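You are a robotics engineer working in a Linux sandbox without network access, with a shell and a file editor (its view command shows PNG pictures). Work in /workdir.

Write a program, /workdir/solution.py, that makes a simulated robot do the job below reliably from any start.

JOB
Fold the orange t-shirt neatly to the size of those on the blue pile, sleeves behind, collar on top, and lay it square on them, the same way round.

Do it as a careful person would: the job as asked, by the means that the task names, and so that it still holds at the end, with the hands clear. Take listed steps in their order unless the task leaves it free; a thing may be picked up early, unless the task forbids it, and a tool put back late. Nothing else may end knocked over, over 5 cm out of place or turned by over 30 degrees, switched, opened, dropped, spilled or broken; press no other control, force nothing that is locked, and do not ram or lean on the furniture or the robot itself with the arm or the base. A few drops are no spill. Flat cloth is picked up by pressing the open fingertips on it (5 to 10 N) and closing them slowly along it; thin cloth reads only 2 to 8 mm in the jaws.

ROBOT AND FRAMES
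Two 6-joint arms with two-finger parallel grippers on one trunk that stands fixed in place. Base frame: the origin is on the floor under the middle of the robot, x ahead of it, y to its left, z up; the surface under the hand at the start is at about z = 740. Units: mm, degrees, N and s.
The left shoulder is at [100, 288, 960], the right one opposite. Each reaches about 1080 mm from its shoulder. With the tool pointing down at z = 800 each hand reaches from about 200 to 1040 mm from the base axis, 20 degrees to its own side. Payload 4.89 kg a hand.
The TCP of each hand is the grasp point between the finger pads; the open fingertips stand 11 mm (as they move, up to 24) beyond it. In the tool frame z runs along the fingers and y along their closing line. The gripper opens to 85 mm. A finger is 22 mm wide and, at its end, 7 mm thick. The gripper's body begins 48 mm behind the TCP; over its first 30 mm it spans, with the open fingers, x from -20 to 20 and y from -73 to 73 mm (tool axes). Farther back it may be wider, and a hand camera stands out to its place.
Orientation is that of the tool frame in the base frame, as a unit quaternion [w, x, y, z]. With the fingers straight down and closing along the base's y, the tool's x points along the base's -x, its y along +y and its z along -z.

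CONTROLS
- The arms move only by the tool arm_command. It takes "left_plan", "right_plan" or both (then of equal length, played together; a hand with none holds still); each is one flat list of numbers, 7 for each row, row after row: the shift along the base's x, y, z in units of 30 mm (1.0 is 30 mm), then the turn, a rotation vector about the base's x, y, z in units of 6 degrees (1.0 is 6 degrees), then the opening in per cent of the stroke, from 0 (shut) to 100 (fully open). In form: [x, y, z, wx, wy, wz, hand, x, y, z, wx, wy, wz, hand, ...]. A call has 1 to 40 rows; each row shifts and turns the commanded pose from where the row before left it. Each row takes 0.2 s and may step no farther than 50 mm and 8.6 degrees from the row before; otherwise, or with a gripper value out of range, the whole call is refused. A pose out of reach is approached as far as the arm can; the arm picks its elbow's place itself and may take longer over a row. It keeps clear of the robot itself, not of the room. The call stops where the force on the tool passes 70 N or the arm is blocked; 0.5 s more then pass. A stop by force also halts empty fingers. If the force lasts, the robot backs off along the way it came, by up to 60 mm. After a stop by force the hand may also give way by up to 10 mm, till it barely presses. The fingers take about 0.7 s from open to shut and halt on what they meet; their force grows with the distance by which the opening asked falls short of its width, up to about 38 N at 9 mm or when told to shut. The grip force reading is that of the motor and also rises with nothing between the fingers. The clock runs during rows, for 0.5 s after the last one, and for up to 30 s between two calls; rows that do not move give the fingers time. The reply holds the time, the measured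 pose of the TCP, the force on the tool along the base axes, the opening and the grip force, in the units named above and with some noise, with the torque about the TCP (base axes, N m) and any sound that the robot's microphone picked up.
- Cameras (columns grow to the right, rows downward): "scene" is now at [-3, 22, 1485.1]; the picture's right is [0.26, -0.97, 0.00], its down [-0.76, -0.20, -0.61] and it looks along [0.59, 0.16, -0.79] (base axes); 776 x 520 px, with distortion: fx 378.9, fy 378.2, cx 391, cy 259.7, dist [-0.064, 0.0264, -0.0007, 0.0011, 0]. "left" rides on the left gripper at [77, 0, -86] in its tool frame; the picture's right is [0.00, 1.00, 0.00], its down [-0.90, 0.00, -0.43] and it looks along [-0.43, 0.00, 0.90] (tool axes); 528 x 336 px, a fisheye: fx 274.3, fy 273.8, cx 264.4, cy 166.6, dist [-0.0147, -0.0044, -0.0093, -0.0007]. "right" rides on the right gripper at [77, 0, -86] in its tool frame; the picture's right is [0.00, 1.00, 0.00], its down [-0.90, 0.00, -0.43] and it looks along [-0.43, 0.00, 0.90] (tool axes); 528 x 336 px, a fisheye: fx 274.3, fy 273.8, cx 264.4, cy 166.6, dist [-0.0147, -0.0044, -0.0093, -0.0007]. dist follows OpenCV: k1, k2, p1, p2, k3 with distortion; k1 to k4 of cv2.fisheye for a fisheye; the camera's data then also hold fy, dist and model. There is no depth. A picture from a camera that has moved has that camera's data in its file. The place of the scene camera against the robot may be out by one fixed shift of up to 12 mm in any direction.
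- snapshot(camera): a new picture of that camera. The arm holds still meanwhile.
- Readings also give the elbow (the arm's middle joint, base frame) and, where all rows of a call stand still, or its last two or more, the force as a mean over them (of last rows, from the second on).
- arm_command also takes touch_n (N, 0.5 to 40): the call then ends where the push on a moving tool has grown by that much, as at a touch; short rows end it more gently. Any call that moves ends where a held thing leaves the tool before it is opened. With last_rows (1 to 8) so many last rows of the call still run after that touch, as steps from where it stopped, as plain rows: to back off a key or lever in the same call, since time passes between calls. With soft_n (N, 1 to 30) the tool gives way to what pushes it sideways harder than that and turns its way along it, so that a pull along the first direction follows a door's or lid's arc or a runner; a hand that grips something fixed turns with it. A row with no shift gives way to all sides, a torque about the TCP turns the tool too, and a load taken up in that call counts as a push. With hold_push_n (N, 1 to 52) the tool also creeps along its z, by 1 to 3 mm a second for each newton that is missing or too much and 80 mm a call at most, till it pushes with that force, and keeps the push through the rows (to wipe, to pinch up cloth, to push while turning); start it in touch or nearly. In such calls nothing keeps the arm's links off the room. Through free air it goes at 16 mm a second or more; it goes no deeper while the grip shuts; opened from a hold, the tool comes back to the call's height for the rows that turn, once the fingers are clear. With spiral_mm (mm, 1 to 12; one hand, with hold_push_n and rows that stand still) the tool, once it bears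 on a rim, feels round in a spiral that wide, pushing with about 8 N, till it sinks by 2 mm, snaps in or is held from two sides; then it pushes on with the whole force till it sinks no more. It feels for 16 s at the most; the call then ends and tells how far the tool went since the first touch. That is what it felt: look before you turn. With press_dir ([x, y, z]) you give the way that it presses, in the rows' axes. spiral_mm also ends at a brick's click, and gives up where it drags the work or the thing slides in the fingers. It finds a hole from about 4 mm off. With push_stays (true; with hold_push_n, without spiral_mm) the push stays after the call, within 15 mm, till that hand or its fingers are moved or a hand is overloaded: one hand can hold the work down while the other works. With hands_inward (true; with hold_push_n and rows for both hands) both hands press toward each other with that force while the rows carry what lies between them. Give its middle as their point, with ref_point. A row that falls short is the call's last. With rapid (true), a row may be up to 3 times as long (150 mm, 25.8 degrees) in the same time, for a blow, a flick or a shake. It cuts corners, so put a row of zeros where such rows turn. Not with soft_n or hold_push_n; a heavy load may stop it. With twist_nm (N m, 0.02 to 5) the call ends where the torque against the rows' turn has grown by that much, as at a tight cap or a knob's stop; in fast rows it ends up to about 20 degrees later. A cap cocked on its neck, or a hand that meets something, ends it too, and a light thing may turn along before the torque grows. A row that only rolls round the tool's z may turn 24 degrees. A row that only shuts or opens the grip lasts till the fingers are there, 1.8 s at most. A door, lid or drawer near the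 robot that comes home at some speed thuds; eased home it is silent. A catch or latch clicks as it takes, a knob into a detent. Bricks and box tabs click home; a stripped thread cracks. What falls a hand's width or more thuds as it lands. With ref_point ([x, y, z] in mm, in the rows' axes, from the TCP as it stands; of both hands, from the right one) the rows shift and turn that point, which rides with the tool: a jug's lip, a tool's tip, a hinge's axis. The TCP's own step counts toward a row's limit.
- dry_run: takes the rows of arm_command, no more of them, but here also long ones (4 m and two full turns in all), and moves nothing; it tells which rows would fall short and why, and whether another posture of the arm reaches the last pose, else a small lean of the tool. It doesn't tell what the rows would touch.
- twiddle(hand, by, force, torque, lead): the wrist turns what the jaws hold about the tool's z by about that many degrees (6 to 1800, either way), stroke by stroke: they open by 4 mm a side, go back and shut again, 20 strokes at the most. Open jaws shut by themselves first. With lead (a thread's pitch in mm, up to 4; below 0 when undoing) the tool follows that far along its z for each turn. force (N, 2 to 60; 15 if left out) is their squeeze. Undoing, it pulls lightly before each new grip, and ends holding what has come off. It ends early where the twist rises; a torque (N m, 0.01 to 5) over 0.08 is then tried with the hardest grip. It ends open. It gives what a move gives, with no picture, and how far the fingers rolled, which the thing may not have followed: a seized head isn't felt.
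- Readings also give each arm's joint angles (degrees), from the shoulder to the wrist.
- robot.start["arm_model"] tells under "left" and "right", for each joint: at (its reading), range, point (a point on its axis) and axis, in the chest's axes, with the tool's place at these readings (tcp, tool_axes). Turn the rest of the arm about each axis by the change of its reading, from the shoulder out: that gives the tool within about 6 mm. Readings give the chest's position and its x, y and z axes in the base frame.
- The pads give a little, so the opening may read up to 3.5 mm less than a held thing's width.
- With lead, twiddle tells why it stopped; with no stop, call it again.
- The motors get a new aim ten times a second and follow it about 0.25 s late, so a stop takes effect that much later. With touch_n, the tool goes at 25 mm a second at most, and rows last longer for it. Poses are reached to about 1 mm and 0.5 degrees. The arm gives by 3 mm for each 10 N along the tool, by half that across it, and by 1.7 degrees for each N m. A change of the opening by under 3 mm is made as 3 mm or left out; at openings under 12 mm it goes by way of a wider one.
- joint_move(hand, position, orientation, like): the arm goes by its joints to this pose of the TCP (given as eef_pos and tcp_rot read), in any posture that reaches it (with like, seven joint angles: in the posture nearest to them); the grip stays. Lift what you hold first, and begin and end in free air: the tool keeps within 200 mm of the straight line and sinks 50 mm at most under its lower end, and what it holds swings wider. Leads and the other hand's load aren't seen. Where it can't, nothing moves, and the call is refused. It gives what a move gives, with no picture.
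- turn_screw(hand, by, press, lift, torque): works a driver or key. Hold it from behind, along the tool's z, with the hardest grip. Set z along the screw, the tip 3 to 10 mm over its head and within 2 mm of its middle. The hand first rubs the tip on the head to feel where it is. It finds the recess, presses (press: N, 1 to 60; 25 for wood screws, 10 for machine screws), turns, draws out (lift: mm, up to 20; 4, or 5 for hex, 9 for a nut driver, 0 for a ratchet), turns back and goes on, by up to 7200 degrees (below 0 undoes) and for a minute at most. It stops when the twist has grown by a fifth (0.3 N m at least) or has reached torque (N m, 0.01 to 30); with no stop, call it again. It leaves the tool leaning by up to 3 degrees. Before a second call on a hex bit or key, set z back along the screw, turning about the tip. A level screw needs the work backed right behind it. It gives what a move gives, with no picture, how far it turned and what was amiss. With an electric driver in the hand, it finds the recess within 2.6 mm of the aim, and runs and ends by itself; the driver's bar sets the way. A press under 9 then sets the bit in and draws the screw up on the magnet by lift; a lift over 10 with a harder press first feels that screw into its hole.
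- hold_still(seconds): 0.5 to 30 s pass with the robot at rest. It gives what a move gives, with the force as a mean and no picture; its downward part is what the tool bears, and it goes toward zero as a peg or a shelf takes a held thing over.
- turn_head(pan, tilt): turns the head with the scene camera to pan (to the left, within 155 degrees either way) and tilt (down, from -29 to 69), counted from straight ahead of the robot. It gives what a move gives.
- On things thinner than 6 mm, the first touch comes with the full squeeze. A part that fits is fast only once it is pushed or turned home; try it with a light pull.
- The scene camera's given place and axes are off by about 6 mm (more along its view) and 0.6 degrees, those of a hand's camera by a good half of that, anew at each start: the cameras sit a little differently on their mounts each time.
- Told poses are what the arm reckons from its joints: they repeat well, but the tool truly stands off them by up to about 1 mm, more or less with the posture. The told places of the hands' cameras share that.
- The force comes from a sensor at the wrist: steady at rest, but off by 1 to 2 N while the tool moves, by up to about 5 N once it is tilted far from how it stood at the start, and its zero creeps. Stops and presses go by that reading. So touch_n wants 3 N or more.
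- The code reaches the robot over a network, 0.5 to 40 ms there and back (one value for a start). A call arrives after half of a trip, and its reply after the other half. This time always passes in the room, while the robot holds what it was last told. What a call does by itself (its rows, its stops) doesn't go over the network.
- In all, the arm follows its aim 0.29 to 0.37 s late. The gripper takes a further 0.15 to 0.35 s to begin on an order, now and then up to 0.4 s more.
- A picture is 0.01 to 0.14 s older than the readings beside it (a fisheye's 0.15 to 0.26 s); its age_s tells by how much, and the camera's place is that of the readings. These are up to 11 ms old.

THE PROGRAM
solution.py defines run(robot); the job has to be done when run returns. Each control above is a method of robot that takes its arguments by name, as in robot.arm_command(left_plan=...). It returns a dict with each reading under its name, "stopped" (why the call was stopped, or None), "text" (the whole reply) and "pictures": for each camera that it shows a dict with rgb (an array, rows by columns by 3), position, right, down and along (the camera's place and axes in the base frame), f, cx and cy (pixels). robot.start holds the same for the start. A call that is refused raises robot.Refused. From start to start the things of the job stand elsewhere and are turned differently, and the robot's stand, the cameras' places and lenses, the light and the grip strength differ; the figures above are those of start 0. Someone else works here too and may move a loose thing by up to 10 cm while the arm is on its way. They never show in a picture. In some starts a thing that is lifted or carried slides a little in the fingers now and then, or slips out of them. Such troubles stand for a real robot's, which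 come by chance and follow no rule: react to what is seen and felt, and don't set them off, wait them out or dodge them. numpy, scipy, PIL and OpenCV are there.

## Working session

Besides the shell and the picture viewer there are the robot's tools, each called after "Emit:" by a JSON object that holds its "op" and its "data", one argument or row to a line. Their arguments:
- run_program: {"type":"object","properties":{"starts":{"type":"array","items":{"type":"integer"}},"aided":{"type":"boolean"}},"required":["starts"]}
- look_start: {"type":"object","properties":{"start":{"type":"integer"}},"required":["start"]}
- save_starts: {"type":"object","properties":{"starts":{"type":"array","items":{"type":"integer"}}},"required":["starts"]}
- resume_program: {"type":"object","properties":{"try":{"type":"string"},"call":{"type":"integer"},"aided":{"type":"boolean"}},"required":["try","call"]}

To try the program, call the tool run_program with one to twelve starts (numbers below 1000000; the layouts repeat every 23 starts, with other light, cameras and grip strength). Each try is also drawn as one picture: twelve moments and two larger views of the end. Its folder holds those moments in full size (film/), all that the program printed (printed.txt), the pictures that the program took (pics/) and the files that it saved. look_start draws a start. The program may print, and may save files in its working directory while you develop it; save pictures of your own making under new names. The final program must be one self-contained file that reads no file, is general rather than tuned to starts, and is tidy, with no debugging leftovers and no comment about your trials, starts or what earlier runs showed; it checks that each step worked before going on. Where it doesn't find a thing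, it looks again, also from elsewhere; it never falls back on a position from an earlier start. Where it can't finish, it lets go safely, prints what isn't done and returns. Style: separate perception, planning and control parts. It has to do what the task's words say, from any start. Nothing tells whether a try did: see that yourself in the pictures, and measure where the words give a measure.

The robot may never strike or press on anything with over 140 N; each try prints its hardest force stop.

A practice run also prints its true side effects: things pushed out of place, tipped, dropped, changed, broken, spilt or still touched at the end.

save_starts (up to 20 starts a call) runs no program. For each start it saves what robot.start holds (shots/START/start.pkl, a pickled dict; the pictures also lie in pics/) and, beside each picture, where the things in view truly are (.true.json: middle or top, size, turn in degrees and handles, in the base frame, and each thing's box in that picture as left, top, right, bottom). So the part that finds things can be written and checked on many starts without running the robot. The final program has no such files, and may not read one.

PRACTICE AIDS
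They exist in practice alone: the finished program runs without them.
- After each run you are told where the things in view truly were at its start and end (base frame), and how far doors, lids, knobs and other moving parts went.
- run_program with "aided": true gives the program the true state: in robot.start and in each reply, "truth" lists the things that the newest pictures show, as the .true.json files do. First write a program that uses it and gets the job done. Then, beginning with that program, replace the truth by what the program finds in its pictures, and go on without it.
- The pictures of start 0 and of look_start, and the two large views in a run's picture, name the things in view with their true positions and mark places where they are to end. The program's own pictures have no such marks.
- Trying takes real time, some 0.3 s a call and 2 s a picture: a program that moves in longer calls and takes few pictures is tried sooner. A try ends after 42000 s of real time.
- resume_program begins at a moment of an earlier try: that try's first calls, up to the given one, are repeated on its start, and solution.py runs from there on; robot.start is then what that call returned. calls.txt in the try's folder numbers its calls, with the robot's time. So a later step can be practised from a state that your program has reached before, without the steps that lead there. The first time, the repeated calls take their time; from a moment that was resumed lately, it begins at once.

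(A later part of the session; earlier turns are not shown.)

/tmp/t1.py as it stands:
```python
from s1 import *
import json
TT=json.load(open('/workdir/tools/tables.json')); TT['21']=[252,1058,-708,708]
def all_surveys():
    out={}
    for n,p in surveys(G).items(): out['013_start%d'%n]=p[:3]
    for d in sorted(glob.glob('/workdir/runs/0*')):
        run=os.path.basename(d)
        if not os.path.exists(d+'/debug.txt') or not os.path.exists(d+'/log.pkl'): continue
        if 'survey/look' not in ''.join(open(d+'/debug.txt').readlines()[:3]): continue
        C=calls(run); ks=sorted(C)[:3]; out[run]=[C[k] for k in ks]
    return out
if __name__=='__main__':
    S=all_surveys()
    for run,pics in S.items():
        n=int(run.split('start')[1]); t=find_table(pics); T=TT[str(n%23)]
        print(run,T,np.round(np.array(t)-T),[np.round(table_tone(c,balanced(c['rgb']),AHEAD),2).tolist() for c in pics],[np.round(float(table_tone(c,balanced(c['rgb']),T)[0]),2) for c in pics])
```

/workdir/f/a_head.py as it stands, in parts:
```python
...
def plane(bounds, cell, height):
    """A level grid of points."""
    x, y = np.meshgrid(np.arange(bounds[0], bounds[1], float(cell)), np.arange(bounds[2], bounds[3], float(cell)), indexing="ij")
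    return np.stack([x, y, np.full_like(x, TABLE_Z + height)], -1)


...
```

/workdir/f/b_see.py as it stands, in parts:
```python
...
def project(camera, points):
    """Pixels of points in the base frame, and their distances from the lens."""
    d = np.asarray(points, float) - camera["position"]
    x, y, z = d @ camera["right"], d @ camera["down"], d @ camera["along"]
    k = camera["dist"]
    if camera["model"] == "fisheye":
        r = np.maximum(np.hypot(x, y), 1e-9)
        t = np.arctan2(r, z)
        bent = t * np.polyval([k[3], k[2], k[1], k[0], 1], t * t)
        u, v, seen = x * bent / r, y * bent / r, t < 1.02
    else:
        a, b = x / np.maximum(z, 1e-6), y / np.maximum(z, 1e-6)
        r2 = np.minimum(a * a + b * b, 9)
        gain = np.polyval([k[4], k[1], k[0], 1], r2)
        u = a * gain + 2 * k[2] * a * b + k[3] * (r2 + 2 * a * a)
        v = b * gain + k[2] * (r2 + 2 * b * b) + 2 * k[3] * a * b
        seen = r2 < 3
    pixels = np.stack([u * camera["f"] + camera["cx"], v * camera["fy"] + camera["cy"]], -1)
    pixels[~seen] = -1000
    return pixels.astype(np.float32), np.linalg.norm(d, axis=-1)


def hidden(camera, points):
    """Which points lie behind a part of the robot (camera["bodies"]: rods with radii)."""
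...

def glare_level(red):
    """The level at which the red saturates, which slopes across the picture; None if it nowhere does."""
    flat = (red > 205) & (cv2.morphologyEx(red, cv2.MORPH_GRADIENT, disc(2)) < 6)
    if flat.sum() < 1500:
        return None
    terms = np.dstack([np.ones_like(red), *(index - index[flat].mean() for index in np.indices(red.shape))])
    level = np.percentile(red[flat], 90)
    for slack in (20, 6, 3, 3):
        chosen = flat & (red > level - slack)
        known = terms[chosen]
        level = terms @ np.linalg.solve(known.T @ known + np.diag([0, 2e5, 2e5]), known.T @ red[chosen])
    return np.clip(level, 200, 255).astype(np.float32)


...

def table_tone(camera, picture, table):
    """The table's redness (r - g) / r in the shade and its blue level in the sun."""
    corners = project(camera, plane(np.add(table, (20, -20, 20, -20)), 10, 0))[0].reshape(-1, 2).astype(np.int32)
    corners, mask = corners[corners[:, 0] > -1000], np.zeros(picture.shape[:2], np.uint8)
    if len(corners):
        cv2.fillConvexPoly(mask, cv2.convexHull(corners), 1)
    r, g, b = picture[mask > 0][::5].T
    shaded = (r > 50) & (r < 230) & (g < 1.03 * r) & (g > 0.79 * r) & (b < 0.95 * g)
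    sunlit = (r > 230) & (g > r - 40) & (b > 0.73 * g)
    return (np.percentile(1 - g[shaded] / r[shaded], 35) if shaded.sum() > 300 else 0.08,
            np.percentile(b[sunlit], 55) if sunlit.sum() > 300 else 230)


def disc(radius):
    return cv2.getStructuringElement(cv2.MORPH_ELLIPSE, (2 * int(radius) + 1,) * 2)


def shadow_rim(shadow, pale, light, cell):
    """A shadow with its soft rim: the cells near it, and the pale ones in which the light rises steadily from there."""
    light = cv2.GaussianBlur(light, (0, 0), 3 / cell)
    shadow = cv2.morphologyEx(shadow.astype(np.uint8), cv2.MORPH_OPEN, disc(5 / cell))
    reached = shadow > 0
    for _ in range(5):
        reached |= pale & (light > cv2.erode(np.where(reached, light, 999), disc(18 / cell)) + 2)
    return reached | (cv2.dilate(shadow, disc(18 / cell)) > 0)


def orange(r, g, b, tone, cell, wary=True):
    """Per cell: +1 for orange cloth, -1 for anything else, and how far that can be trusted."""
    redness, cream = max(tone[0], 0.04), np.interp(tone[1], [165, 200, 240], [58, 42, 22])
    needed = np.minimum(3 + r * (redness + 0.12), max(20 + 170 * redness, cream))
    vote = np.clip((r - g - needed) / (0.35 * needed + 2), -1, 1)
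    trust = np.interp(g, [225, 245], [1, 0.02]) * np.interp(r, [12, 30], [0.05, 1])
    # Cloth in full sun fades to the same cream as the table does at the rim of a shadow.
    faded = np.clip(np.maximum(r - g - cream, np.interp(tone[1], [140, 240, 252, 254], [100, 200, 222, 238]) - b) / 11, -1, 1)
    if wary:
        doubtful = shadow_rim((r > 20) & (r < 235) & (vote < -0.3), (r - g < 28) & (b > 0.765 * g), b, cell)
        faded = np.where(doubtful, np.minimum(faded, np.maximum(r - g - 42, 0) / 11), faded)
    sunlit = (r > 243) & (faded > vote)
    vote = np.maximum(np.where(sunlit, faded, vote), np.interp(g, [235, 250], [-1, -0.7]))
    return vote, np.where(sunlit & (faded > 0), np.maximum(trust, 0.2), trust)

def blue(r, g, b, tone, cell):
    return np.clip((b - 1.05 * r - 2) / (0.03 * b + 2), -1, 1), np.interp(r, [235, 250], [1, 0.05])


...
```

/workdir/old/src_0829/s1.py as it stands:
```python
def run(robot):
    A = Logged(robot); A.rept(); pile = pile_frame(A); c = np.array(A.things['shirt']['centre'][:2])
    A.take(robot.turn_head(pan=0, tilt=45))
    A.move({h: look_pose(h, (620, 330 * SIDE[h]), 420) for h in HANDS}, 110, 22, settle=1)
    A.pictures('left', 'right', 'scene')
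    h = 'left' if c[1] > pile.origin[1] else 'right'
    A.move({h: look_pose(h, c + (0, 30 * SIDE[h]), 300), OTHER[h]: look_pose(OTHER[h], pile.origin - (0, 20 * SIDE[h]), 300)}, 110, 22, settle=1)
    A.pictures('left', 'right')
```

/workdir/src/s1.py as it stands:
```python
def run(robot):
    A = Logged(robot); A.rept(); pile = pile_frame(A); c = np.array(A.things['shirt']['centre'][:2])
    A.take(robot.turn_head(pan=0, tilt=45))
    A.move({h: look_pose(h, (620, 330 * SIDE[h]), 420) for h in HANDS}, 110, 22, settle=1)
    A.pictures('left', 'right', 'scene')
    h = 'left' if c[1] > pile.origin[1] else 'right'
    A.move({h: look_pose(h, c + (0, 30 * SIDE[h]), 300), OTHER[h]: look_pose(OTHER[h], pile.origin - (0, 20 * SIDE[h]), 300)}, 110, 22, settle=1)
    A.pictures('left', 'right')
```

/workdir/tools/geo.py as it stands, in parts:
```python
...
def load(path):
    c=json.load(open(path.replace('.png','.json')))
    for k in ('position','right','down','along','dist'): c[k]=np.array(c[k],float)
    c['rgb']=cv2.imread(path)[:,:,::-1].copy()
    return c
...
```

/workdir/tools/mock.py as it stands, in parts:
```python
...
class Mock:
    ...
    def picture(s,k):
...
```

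View /workdir/view/a.png

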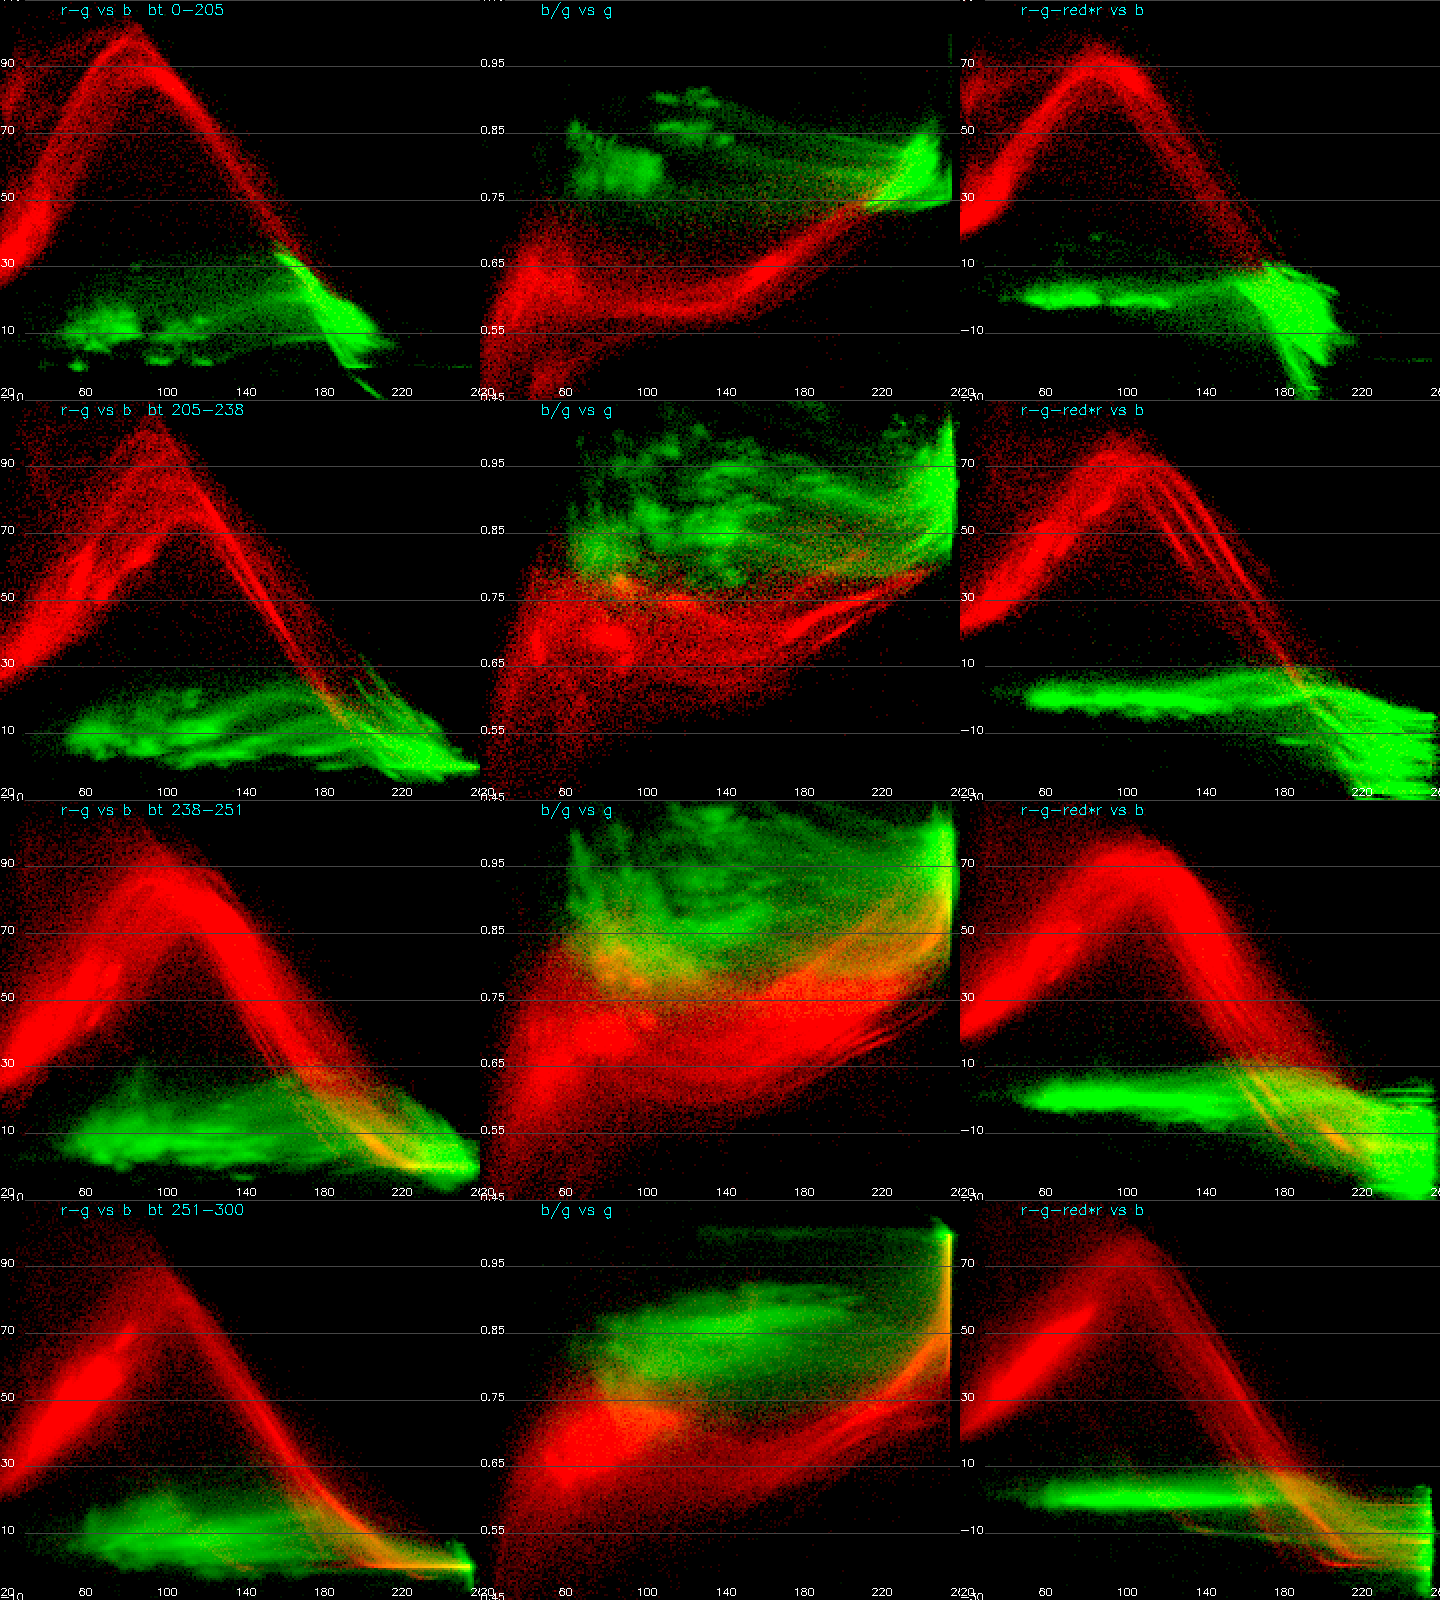

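```bash
cd /tmp; cat > v5.py <<'E'
from t1 import *
def cross(pics):
    P=plane((300,1000,-500,500),8,0); L=[]
    for c in pics:
        col=cv2.remap(cv2.GaussianBlur(c['rgb'].astype(np.float32),(0,0),1.5),project(c,P)[0],None,cv2.INTER_LINEAR)
        ok=(col.min(-1)>25)&(col.max(-1)<215)&~hidden(c,P); l=np.log(np.maximum(col,1)); l-=l[...,1:2]; L.append(np.where(ok[...,None],l,np.nan))
    L=np.array(L); ok=~np.isnan(L).any((0,3)); 
    if ok.sum()<20: return ok.sum(),np.zeros((3,3))
    m=np.median(L[:,ok]-np.median(L[:,ok],0),1)
    return ok.sum(),m
def fingers(c):
    h,w=c['rgb'].shape[:2]; v=np.vstack([c['rgb'][290:330,60:130].reshape(-1,3),c['rgb'][290:330,400:470].reshape(-1,3)]).astype(float)+1
    return np.median(np.log(v/v[:,1:2]),0)
R=[];F=[]
for f in sorted(glob.glob('/tmp/D/*.pkl')):
    D=pickle.load(open(f,'rb')); D=[d for d in D if d[1]<=5]
    if len(D)!=3: continue
    if D[0][1]>0:
        n,m=cross([d[3] for d in D]); R+=[(*m[i,[0,2]],n,D[0][0],D[i][2]) for i in range(3)]
    F+=[(*fingers(d[3])[[0,2]],d[0],d[2]) for d in D if d[2]!='scene']
for X in (R,F):
    print(len(X),np.percentile([x[:2] for x in X],[0,1,5,50,95,99,100],axis=0).T)
    X.sort(key=lambda x:x[0]); [print(np.round(x[:2],2),x[2:]) for x in X[:3]+X[-6:]]
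print(sorted(r[2] for r in R)[::3][:12])
E
python3 v5.py
```

```text
174 [[-0.08 -0.06 -0.04  0.    0.05  0.09  0.25]
 [-0.14 -0.06 -0.04  0.    0.02  0.03  0.08]]
[-0.08  0.08] (np.int64(2524), '034_start1023', 'right')
[-0.07  0.03] (np.int64(3533), '030_start31', 'left')
[-0.05  0.03] (np.int64(3341), '031_start135', 'left')
[ 0.06 -0.06] (np.int64(6023), '027_start43', 'left')
[ 0.06 -0.04] (np.int64(1375), '031_start125', 'right')
[ 0.07 -0.03] (np.int64(1079), '034_start1009', 'right')
[ 0.09 -0.04] (np.int64(402), '028_start44', 'left')
[ 0.09 -0.05] (np.int64(2821), '034_start1024', 'scene')
[ 0.25 -0.14] (np.int64(5809), '034_start16', 'right')
246 [[-0.1  -0.02  0.    0.09  0.21  0.29  0.44]
 [-0.41 -0.36 -0.29 -0.14 -0.    0.04  0.05]]
[-0.1   0.04] ('030_start31', 'left')
[-0.03  0.05] ('shot1037', 'left')
[-0.03 -0.03] ('shot1025', 'left')
[ 0.27 -0.19] ('031_start123', 'right')
[ 0.27 -0.19] ('034_start123', 'right')
[ 0.29 -0.29] ('028_start44', 'left')
[ 0.3  -0.29] ('031_start125', 'right')
[ 0.38 -0.29] ('034_start16', 'right')
[ 0.44 -0.3 ] ('shot16', 'right')
[np.int64(402), np.int64(869), np.int64(1025), np.int64(1055), np.int64(1079), np.int64(1130), np.int64(1369), np.int64(1371), np.int64(1375), np.int64(1423), np.int64(1563), np.int64(1625)]
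```

```bash
cd /workdir; python3 - <<'E'
def sub(p,a,b,n=1):
    s=open(p).read(); assert s.count(a)==n,(p,a,s.count(a)); open(p,'w').write(s.replace(a,b))
s=open('f/b_see.py').read()
a=s.index('def table_tone'); b=s.index('def blue(')
s=s[:a]+'''def table_tone(camera, picture, table):
    """The table's redness (r - g) / r and its blue level in the sun."""
    corners = project(camera, plane(np.add(table, (20, -20, 20, -20)), 10, 0))[0].reshape(-1, 2).astype(np.int32)
    corners, mask = corners[corners[:, 0] > -1000], np.zeros(picture.shape[:2], np.uint8)
    if len(corners):
        cv2.fillConvexPoly(mask, cv2.convexHull(corners), 1)
    r, g, b = picture[mask > 0][::5].T
    shaded = (r > 50) & (r < 230) & (g < 1.03 * r) & (g > 0.79 * r) & (b < 0.95 * g)
    sunlit = (r > 230) & (g > r - 40) & (b > 0.73 * g)
    redness = np.percentile(1 - g[shaded] / r[shaded], 35) if shaded.sum() > 300 else 0.08
    if sunlit.sum() < 300:
        return redness, 230
    return max(redness, np.median((r - g)[sunlit]) / 200), np.percentile(b[sunlit], 55)


def disc(radius):
    return cv2.getStructuringElement(cv2.MORPH_ELLIPSE, (2 * int(radius) + 1,) * 2)


def shadow_rim(shadow, pale, light, cell):
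    """A shadow with its soft rim: the cells near it, and the pale ones in which the light rises steadily from there."""
    light = cv2.GaussianBlur(light, (0, 0), 3 / cell)
    shadow = cv2.morphologyEx(shadow.astype(np.uint8), cv2.MORPH_OPEN, disc(5 / cell))
    reached = shadow > 0
    for _ in range(5):
        reached |= pale & (light > cv2.erode(np.where(reached, light, 999), disc(18 / cell)) + 2)
    return reached | (cv2.dilate(shadow, disc(18 / cell)) > 0)


def orange(r, g, b, tone, cell, wary=True):
    """Per cell: +1 for orange cloth, -1 for anything else, and how far that can be trusted."""
    excess = r - g - max(tone[0], 0.04) * np.minimum(r, 200)
    needed = np.minimum(3 + 0.12 * r, 19)
    vote = np.clip((excess - needed) / (0.5 * needed + 2), -1, 1)
    trust = np.interp(g, [225, 245], [1, 0.02]) * np.interp(r, [12, 30], [0.05, 1])
    # Cloth in full sun fades to the same cream as the table does at the rim of a shadow.
    faded = np.clip(np.maximum(excess - 13, np.interp(tone[1], [140, 240, 252, 254], [100, 200, 222, 238]) - b) / 11, -1, 1)
    if wary:
        doubtful = shadow_rim((r > 20) & (r < 235) & (vote < -0.3), (excess < 15) & (b > 0.765 * g), b, cell)
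        faded = np.where(doubtful, np.minimum(faded, np.maximum(excess - 28, 0) / 11), faded)
    sunlit = (r > 243) & (faded > vote)
    vote = np.maximum(np.where(sunlit, faded, vote), np.interp(g, [235, 250], [-1, -0.7]))
    return vote, np.where(sunlit & (faded > 0), np.maximum(trust, 0.2), trust)


'''+s[b:]
s=s.replace('''def glare_level(red):''','''def colour_gains(pictures):
    """For each picture, the gains that undo a strong colour cast, found by comparing the same places in all of them."""
    points = plane((300, 1000, -500, 500), 8, 0)
    colours = np.array([cv2.remap(camera["rgb"], project(camera, points)[0], None, cv2.INTER_LINEAR) for camera in pictures], float)
    clear = ((colours > 25) & (colours < 215)).all((0, 3)) & ~np.any([hidden(camera, points) for camera in pictures], 0)
    if clear.sum() < 100:
        return np.ones((len(pictures), 3))
    tints = np.log(colours[:, clear] / colours[:, clear, 1:2])
    casts = np.median(tints - np.median(tints, 0), 1)
    casts[np.abs(casts).max(1) < 0.12] = 0
    return np.exp(casts.max(1, keepdims=True) - casts)


def glare_level(red):''')
open('f/b_see.py','w').write(s)
E
cd /tmp; cat > v6.py <<'E'
"""v6.py NAME DIR [a=>b ...]: scores a classifier on the labelled pictures"""
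from t1 import *
from multiprocessing import Pool
def build(d,subs=()):
    src=''.join(open(f).read() for f in sorted(glob.glob('/workdir/%s/[a-y]_*.py'%d)))
    for x in subs:
        a,b=x.split('=>'); assert a in src,a; src=src.replace(a,b)
    N={}; exec(src,N); return N
def fixed(name,cm,c):
    if name.endswith('t16') and cm=='right': c=dict(c,rgb=np.minimum(c['rgb']*np.exp(.25-np.array([.25,0,-.14])),255))
    return c
def one(f):
    out=[]
    for name,k,cm,c,T,tab,cl in pickle.load(open(f,'rb')):
        if cm=='scene': continue
        c=fixed(name,cm,c); v=N['TopView']([c],T,T,cell=4); P=plane(T,4,2); reach=np.linalg.norm(P-c['position'],axis=-1)
        ok=(v.layers[0][2]>0)&(reach<1.7*(c['position'][2]-740)); vote=v.layers[0][1].astype(np.float32)
        m=cv2.morphologyEx((v.map>0.1).astype(np.uint8),cv2.MORPH_OPEN,disc(1))>0
        t,q=tab&ok,cl&ok
        out.append((name,k,cm,(m&t).sum()*.16,vote[t].mean() if t.sum()>200 else np.nan,(~m[q]).mean() if q.sum()>200 else np.nan,v.map[q].mean() if q.sum()>200 else np.nan))
    return out
if __name__=='__main__':
    cv2.setNumThreads(1); N=build(sys.argv[2],sys.argv[3:])
    with Pool(2) as p: R=[x for r in p.map(one,sorted(glob.glob('/tmp/D/*.pkl')),2) for x in r]
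    pickle.dump(R,open('/tmp/R_%s.pkl'%sys.argv[1],'wb')); A=np.array([r[3:] for r in R])
    print(sys.argv[1],'FP cm2: >5:',(A[:,0]>5).sum(),'>15:',(A[:,0]>15).sum(),'>50:',(A[:,0]>50).sum(),'| table vote %.3f, >-.7: %d'%(np.nanmean(A[:,1]),(A[:,1]>-.7).sum()),'| FN mean %.4f >10%%: %d >25%%: %d'%(np.nanmean(A[:,2]),(A[:,2]>.1).sum(),(A[:,2]>.25).sum()),'cloth map %.3f'%np.nanmean(A[:,3]))
    print('  FP',[(r[0],r[1],int(r[3])) for r in sorted(R,key=lambda r:-r[3])[:14]]); print('  FN',[(r[0],r[1],round(float(r[5]),2)) for r in sorted([r for r in R if r[5]==r[5]],key=lambda r:-r[5])[:14]])
E
time python3 v6.py old old/f_0730; python3 v6.py new f
```

```text
old FP cm2: >5: 93 >15: 76 >50: 39 | table vote -0.802, >-.7: 136 | FN mean 0.0172 >10%: 22 >25%: 9 cloth map 0.970
  FP [('031_start123', 9, 2076), ('031_start123', 69, 1884), ('031_start123', 109, 1871), ('031_start123', 39, 1864), ('034_start123', 17, 1862), ('031_start123', 29, 1861), ('031_start123', 49, 1860), ('031_start123', 19, 1852), ('031_start123', 59, 1849), ('034_start123', 23, 1835), ('031_start123', 89, 1226), ('031_start123', 79, 844), ('031_start125', 239, 698), ('031_start125', 192, 691)]
  FN [('027_start59', 55, 0.71), ('026_start65', 3, 0.65), ('034_start1032', 4, 0.57), ('shot1', 0, 0.51), ('031_start128', 88, 0.49), ('shot22', 0, 0.43), ('shot1024', 0, 0.4), ('shot19', 0, 0.36), ('034_start1032', 25, 0.27), ('034_start22', 3, 0.24), ('027_start59', 3, 0.22), ('027_start59', 37, 0.19), ('shot1012', 0, 0.19), ('shot1023', 0, 0.17)]
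new FP cm2: >5: 30 >15: 14 >50: 6 | table vote -0.845, >-.7: 43 | FN mean 0.0183 >10%: 22 >25%: 9 cloth map 0.969
  FP [('034_start1032', 17, 244), ('034_start1032', 23, 217), ('shot1032', 0, 120), ('031_start130', 39, 109), ('028_start33', 9, 93), ('shot1009', 0, 75), ('034_start1009', 10, 24), ('031_start130', 71, 20), ('031_start130', 4, 19), ('028_start33', 69, 18), ('031_start133', 15, 17), ('028_start33', 72, 16), ('031_start133', 3, 16), ('031_start133', 35, 16)]
  FN [('027_start59', 55, 0.72), ('026_start65', 3, 0.65), ('034_start1032', 4, 0.55), ('shot1', 0, 0.55), ('031_start128', 88, 0.49), ('shot22', 0, 0.44), ('shot1024', 0, 0.41), ('shot19', 0, 0.37), ('034_start1032', 25, 0.27), ('034_start22', 3, 0.24), ('027_start59', 3, 0.22), ('027_start59', 37, 0.19), ('shot1023', 0, 0.19), ('shot1012', 0, 0.19)]
real	0m41.509s
user	0m55.152s
sys	0m3.252s
```

```bash
cd /workdir; ls; cat mkf.sh; wc -l f/*.py; cat f/a_head.py f/b_see.py
```

```text
__pycache__
f
mk.sh
mkf.sh
old
pics
runs
shots
solution.py
src
start0
tools
view
x
#!/bin/bash
# mkf.sh [extra files]: builds solution.py from f/ (plus development extras)
cd /workdir; cat f/[a-y]_*.py "$@" > solution.py; python3 -m py_compile solution.py && wc -l solution.py
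  109 f/a_head.py
  248 f/b_see.py
  138 f/c_find.py
  354 f/d_plan.py
  179 f/e_act.py
  293 f/g_job.py
   73 f/z_debug.py
 1394 total
"""Folds the crumpled orange t-shirt and lays it on the blue pile.

The shirt is spread by passing it from corner to corner until both hands hold its hem. It is laid face
down and folded in half, its sides are folded in, and it is turned over onto the pile.
Lengths are in mm and angles in degrees; heights count from the table's top.
"""
from functools import partial
from itertools import product

import cv2
import numpy as np
from scipy.spatial.transform import Rotation

HANDS = ("left", "right")
SIDE = {"left": 1, "right": -1}
OTHER = {"left": "right", "right": "left"}
ATTEMPTS = 10
TABLE_Z = 740.0
AHEAD = (620, 1000, -500, 500)  # where the table's colour is sampled before its edges are known
TIP = 23.0  # from the TCP to the ends of the nearly shut fingers

# The t-shirt laid flat, in a frame between its neck points that points toward the hem.
LENGTH = 470.0
NECK, SLEEVE_TIP, SLEEVE_END, ARMPIT, HEM = np.array([(0, 58), (114, 260), (197, 216), (195, 172), (LENGTH, 173)], float)
# The folded ones, in a frame at their middle that points away from the collar.
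PILE_SIZE, PILE_TOP, PILE_HEIGHT = np.array([244.0, 215.0]), np.array([228.0, 200.0]), 41.0
FOLD = 238.0  # where the shirt is folded across
CREASE = 86.0  # where its sides are folded in
DRAG = 170.0  # how far it is drawn over the table as it lands, which opens its sleeves


class Setback(Exception):
    """A step did not turn out as it should."""


# ---------------------------------------------------------------- Geometry

def unit(v):
    v = np.asarray(v, float)
    return v / max(np.linalg.norm(v), 1e-9)


def heading(degrees):
    return np.array([np.cos(np.radians(degrees)), np.sin(np.radians(degrees))])


def angle(v):
    return float(np.degrees(np.arctan2(v[1], v[0])))


def wrap(degrees, period=360):
    return (degrees + period / 2) % period - period / 2


def leftward(v):
    return np.array([-v[1], v[0]])


def mirror(points, side=-1):
    return np.asarray(points, float) * (1, side)


def distance(a, b):
    return float(np.linalg.norm(np.asarray(a)[:2] - np.asarray(b)[:2]))


def above(xy, height):
    return np.array([xy[0], xy[1], TABLE_Z + height], float)


def around(xy, radius):
    return xy[0] - radius, xy[0] + radius, xy[1] - radius, xy[1] + radius


def plane(bounds, cell, height):
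    """A level grid of points."""
    x, y = np.meshgrid(np.arange(bounds[0], bounds[1], float(cell)), np.arange(bounds[2], bounds[3], float(cell)), indexing="ij")
    return np.stack([x, y, np.full_like(x, TABLE_Z + height)], -1)


def inside(bounds, xy, margin=0.0):
    x, y = xy[..., 0], xy[..., 1]
    return (x > bounds[0] + margin) & (x < bounds[1] - margin) & (y > bounds[2] + margin) & (y < bounds[3] - margin)


class Frame:
    """A place and a direction in the table's plane; local points are (along, to the left)."""

    def __init__(self, origin, turn):
        self.origin, self.turn = np.array(origin[:2], float), float(turn)
        self.axes = np.array([heading(turn), heading(turn + 90)])

    def place(self, local):
        return self.origin + np.asarray(local, float) @ self.axes

    def direction(self, local):
        return np.asarray(local, float) @ self.axes

    def local(self, point):
        return (np.asarray(point, float)[..., :2] - self.origin) @ self.axes.T

    def moved(self, along=0.0, left=0.0, turn=0.0):
        return Frame(self.place((along, left)), self.turn + turn)

    def side(self, hand):
        """+1 if that hand works on this frame's left, else -1."""
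        return SIDE[hand] if self.axes[0][0] > 0 else -SIDE[hand]


# ---------------------------------------------------------------- Perception

def project(camera, points):
    """Pixels of points in the base frame, and their distances from the lens."""
    d = np.asarray(points, float) - camera["position"]
    x, y, z = d @ camera["right"], d @ camera["down"], d @ camera["along"]
    k = camera["dist"]
    if camera["model"] == "fisheye":
        r = np.maximum(np.hypot(x, y), 1e-9)
        t = np.arctan2(r, z)
        bent = t * np.polyval([k[3], k[2], k[1], k[0], 1], t * t)
        u, v, seen = x * bent / r, y * bent / r, t < 1.02
    else:
        a, b = x / np.maximum(z, 1e-6), y / np.maximum(z, 1e-6)
        r2 = np.minimum(a * a + b * b, 9)
        gain = np.polyval([k[4], k[1], k[0], 1], r2)
        u = a * gain + 2 * k[2] * a * b + k[3] * (r2 + 2 * a * a)
        v = b * gain + k[2] * (r2 + 2 * b * b) + 2 * k[3] * a * b
        seen = r2 < 3
    pixels = np.stack([u * camera["f"] + camera["cx"], v * camera["fy"] + camera["cy"]], -1)
    pixels[~seen] = -1000
    return pixels.astype(np.float32), np.linalg.norm(d, axis=-1)


def hidden(camera, points):
    """Which points lie behind a part of the robot (camera["bodies"]: rods with radii)."""
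    rays = points - camera["position"]
    rays /= np.linalg.norm(rays, axis=-1, keepdims=True)
    covered = np.zeros(points.shape[:-1], bool)
    for a, b, radius in camera["bodies"]:
        steps = int(np.linalg.norm(b - a) / (0.6 * radius)) + 2
        for ball in np.linspace(a, b, steps) - camera["position"]:
            if ball @ ball > (1.1 * radius) ** 2:
                covered |= rays @ ball > np.sqrt(ball @ ball - radius ** 2)
    return covered


def colour_gains(pictures):
    """For each picture, the gains that undo a strong colour cast, found by comparing the same places in all of them."""
    points = plane((300, 1000, -500, 500), 8, 0)
    colours = np.array([cv2.remap(camera["rgb"], project(camera, points)[0], None, cv2.INTER_LINEAR) for camera in pictures], float)
    clear = ((colours > 25) & (colours < 215)).all((0, 3)) & ~np.any([hidden(camera, points) for camera in pictures], 0)
    if clear.sum() < 100:
        return np.ones((len(pictures), 3))
    tints = np.log(colours[:, clear] / colours[:, clear, 1:2])
    casts = np.median(tints - np.median(tints, 0), 1)
    casts[np.abs(casts).max(1) < 0.12] = 0
    return np.exp(casts.max(1, keepdims=True) - casts)


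def glare_level(red):
    """The level at which the red saturates, which slopes across the picture; None if it nowhere does."""
    flat = (red > 205) & (cv2.morphologyEx(red, cv2.MORPH_GRADIENT, disc(2)) < 6)
    if flat.sum() < 1500:
        return None
    terms = np.dstack([np.ones_like(red), *(index - index[flat].mean() for index in np.indices(red.shape))])
    level = np.percentile(red[flat], 90)
    for slack in (20, 6, 3, 3):
        chosen = flat & (red > level - slack)
        known = terms[chosen]
        level = terms @ np.linalg.solve(known.T @ known + np.diag([0, 2e5, 2e5]), known.T @ red[chosen])
    return np.clip(level, 200, 255).astype(np.float32)


def balanced(rgb):
    """The picture scaled so that its glare is white."""
    smooth = cv2.GaussianBlur(rgb.astype(np.float32), (0, 0), 0.7)
    level = glare_level(smooth[..., 0])
    if level is not None:
        smooth *= (level.max() / level)[..., None]
    pixels = smooth.reshape(-1, 3)[::5]
    glare = pixels[pixels.sum(1) >= np.percentile(pixels.sum(1), 98)].mean(0)
    return smooth * (255 / (glare if glare.min() > 205 else np.float32(max(glare.max(), 235))))


def table_tone(camera, picture, table):
    """The table's redness (r - g) / r and its blue level in the sun."""
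    corners = project(camera, plane(np.add(table, (20, -20, 20, -20)), 10, 0))[0].reshape(-1, 2).astype(np.int32)
    corners, mask = corners[corners[:, 0] > -1000], np.zeros(picture.shape[:2], np.uint8)
    if len(corners):
        cv2.fillConvexPoly(mask, cv2.convexHull(corners), 1)
    r, g, b = picture[mask > 0][::5].T
    shaded = (r > 50) & (r < 230) & (g < 1.03 * r) & (g > 0.79 * r) & (b < 0.95 * g)
    sunlit = (r > 230) & (g > r - 40) & (b > 0.73 * g)
    redness = np.percentile(1 - g[shaded] / r[shaded], 35) if shaded.sum() > 300 else 0.08
    if sunlit.sum() < 300:
        return redness, 230
    return max(redness, np.median((r - g)[sunlit]) / 200), np.percentile(b[sunlit], 55)


def disc(radius):
    return cv2.getStructuringElement(cv2.MORPH_ELLIPSE, (2 * int(radius) + 1,) * 2)


def shadow_rim(shadow, pale, light, cell):
    """A shadow with its soft rim: the cells near it, and the pale ones in which the light rises steadily from there."""
    light = cv2.GaussianBlur(light, (0, 0), 3 / cell)
    shadow = cv2.morphologyEx(shadow.astype(np.uint8), cv2.MORPH_OPEN, disc(5 / cell))
    reached = shadow > 0
    for _ in range(5):
        reached |= pale & (light > cv2.erode(np.where(reached, light, 999), disc(18 / cell)) + 2)
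    return reached | (cv2.dilate(shadow, disc(18 / cell)) > 0)


def orange(r, g, b, tone, cell, wary=True):
    """Per cell: +1 for orange cloth, -1 for anything else, and how far that can be trusted."""
    excess = r - g - max(tone[0], 0.04) * np.minimum(r, 200)
    needed = np.minimum(3 + 0.12 * r, 19)
    vote = np.clip((excess - needed) / (0.5 * needed + 2), -1, 1)
    trust = np.interp(g, [225, 245], [1, 0.02]) * np.interp(r, [12, 30], [0.05, 1])
    # Cloth in full sun fades to the same cream as the table does at the rim of a shadow.
    faded = np.clip(np.maximum(excess - 13, np.interp(tone[1], [140, 240, 252, 254], [100, 200, 222, 238]) - b) / 11, -1, 1)
    if wary:
        doubtful = shadow_rim((r > 20) & (r < 235) & (vote < -0.3), (excess < 15) & (b > 0.765 * g), b, cell)
        faded = np.where(doubtful, np.minimum(faded, np.maximum(excess - 28, 0) / 11), faded)
    sunlit = (r > 243) & (faded > vote)
    vote = np.maximum(np.where(sunlit, faded, vote), np.interp(g, [235, 250], [-1, -0.7]))
    return vote, np.where(sunlit & (faded > 0), np.maximum(trust, 0.2), trust)


def blue(r, g, b, tone, cell):
    return np.clip((b - 1.05 * r - 2) / (0.03 * b + 2), -1, 1), np.interp(r, [235, 250], [1, 0.05])


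def bare(r, g, b, tone, cell):
    """+1 for the table's own top, -1 for the browner ground and for anything blue."""
    pale = np.clip((r * (tone[0] + 0.07) - (r - g)) / (0.03 * r + 1), -1, 1)
    return np.minimum(pale, -blue(r, g, b, tone, cell)[0]), np.interp(r, [15, 40], [0.05, 1])


class TopView:
    """What pictures show of a level plane, as a map from +1 (yes) over 0 (not seen) to -1 (no)."""

    def __init__(self, pictures, bounds, table=None, judge=orange, height=2.0, cell=2.0):
        self.corner, self.cell = np.array([bounds[0], bounds[2]], float), cell
        points = plane(bounds, cell, height)
        self.xy = points[..., :2]
        self.layers = [self._layer(camera, points, judge, table or AHEAD) for camera in pictures]
        total = sum(weight for _, _, weight in self.layers)
        votes = sum(vote * weight for _, vote, weight in self.layers) / (total + 0.002)
        filled = cv2.morphologyEx(votes.astype(np.float32), cv2.MORPH_CLOSE, disc(4.5 / cell))
        self.map = cv2.morphologyEx(filled, cv2.MORPH_OPEN, disc(3 / cell))
        if table is not None:
            self.map[~inside(table, self.xy, 8)] = -0.3

    def _layer(self, camera, points, judge, table):
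        pixels, reach = project(camera, points)
        picture = balanced(camera["rgb"])
        colours = cv2.remap(picture, pixels, None, cv2.INTER_LINEAR)
        framed = inside((0, picture.shape[1] - 1, 0, picture.shape[0] - 1), pixels, 2)
        covered = cv2.resize(hidden(camera, points[::3, ::3]).astype(np.float32), framed.shape[::-1]) > 0.01
        vote, trust = judge(*np.moveaxis(colours, -1, 0), table_tone(camera, picture, table), self.cell)
        return colours, vote, trust * (framed & ~covered) * (550 / reach) ** 6

    def at(self, points, image=None):
        cells = ((np.asarray(points) - self.corner) / self.cell).astype(np.float32)
        flat = cells.reshape(-1, 2)[:, ::-1]
        flat = np.resize(flat, (len(flat) // 1000 + 1, 1000, 2))
        values = cv2.remap(self.map if image is None else image, flat, None, cv2.INTER_LINEAR)
        return values.ravel()[:cells.size // 2].reshape(cells.shape[:-1])

    def blob(self, near=None):
        """The points of the largest patch, or of a large one nearest to a place."""
        mask = cv2.morphologyEx((self.map > 0.1).astype(np.uint8), cv2.MORPH_OPEN, disc(4.5 / self.cell))
        joined = cv2.morphologyEx(mask, cv2.MORPH_CLOSE, disc(11 / self.cell))
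        count, labels, stats, _ = cv2.connectedComponentsWithStats(joined)
        if count < 2:
            return np.zeros((0, 2))
        areas = stats[1:, cv2.CC_STAT_AREA]
        patches = [self.xy[labels == i + 1] for i in np.argsort(-areas) if areas[i] > 0.2 * areas.max()]
        if near is None:
            return patches[0]
        return min(patches, key=lambda patch: np.linalg.norm(patch - near, axis=1).min())

    def edges(self, points, normals, span, blur=9):
        """How far along each normal the map steps from yes to no, and how clearly (0 to 1)."""
        offsets = np.arange(-span - blur, span + blur + 1.0)
        profile = self.at(points[:, None] + normals[:, None] * offsets[:, None])
        kernel = np.array([[1] * blur + [0] + [-1] * blur], np.float32) / (2 * blur)
        step, offsets = cv2.filter2D(profile, -1, kernel)[:, blur:-blur], offsets[blur:-blur]
        best = np.argmax(step - 0.1 * np.abs(offsets) / span, axis=1)
        return offsets[best], step[np.arange(len(best)), best]


def outline(*lines, spacing=8.0):
    """Points and outward normals along lines that have the cloth on their left."""
    points, normals = [], []
    for line in lines:
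        for a, b in zip(np.array(line[:-1], float), np.array(line[1:], float)):
            count = max(1, round(distance(a, b) / spacing))
            points += [a + (b - a) * (i + 0.5) / count for i in range(count)]
            normals += [-leftward(unit(b - a))] * count
    return np.array(points), np.array(normals)


def symmetric(*line):
    """The outline of a line on a frame's left and of its mirror image."""
    return outline(line, mirror(line[::-1]))


def box(length, width):
    return symmetric((length / 2, 0), (length / 2, width / 2), (-length / 2, width / 2), (-length / 2, 0))


def fit_outline(view, shape, guess, shift=60.0, turn=15.0):
    """The frame near a guess in which an outline matches the view, and how well (1 at best)."""
    points, normals = shape
    middle = points.mean(0)
    steps = np.arange(-shift, shift + 1, 7.0)
    shifts = np.stack(np.meshgrid(steps, steps), -1).reshape(-1, 1, 2)
    best = -np.inf
    for extra in np.arange(-turn, turn + 0.1, 2.5):
        frame = Frame(guess.place(middle), guess.turn + extra).moved(*-middle)
        p, n = frame.place(points[::2]), frame.direction(normals[::2])
        score = (view.at(p - 8 * n + shifts) - view.at(p + 8 * n + shifts)).mean(1)
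        score -= 0.1 * np.linalg.norm(shifts[:, 0], axis=1) / 100
        if score.max() > best:
            best, found = score.max(), Frame(frame.origin + shifts[score.argmax(), 0], frame.turn)
    levers = points - middle
    slopes = np.column_stack([normals, (levers[:, 0] * normals[:, 1] - levers[:, 1] * normals[:, 0]) / 100])
    for span in (14, 12, 10, 10):
        offsets, clear = view.edges(found.place(points), found.direction(normals), span)
        weighted = slopes.T * np.clip(clear - 0.4, 0, 1) / (1 + (offsets / (0.4 * span)) ** 2)
        along, left, twist = np.linalg.solve(weighted @ slopes + 0.3 * np.eye(3), weighted @ offsets)
        found = found.moved(*(middle + (along, left)), np.degrees(twist / 100)).moved(*-middle)
    return found, float(np.clip(clear, 0, 1).mean())


def best_run(values):
    """Start and end of the stretch with the largest sum."""
    sums = np.concatenate([[0], np.cumsum(values)])
    end = np.argmax(sums - np.minimum.accumulate(sums))
    return np.argmin(sums[:end + 1]), end


def find_table(pictures):
    """The table's top as (near, far, right, left), or None."""
    view = TopView(pictures, (180, 1550, -1000, 1000), judge=bare, height=0, cell=5)
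    votes = np.clip(8 * view.map, -1, 1) - 0.05
    right, left = votes.shape[1] // 4, 3 * votes.shape[1] // 4
    for _ in range(3):
        near, far = best_run(votes[:, right:left].sum(1))
        right, left = best_run(votes[near:far].sum(0))
    if min(far - near, left - right) * view.cell < 500:
        return None
    return tuple(view.corner[[0, 0, 1, 1]] + view.cell * (np.array([near, far, right, left]) - 0.5))
```

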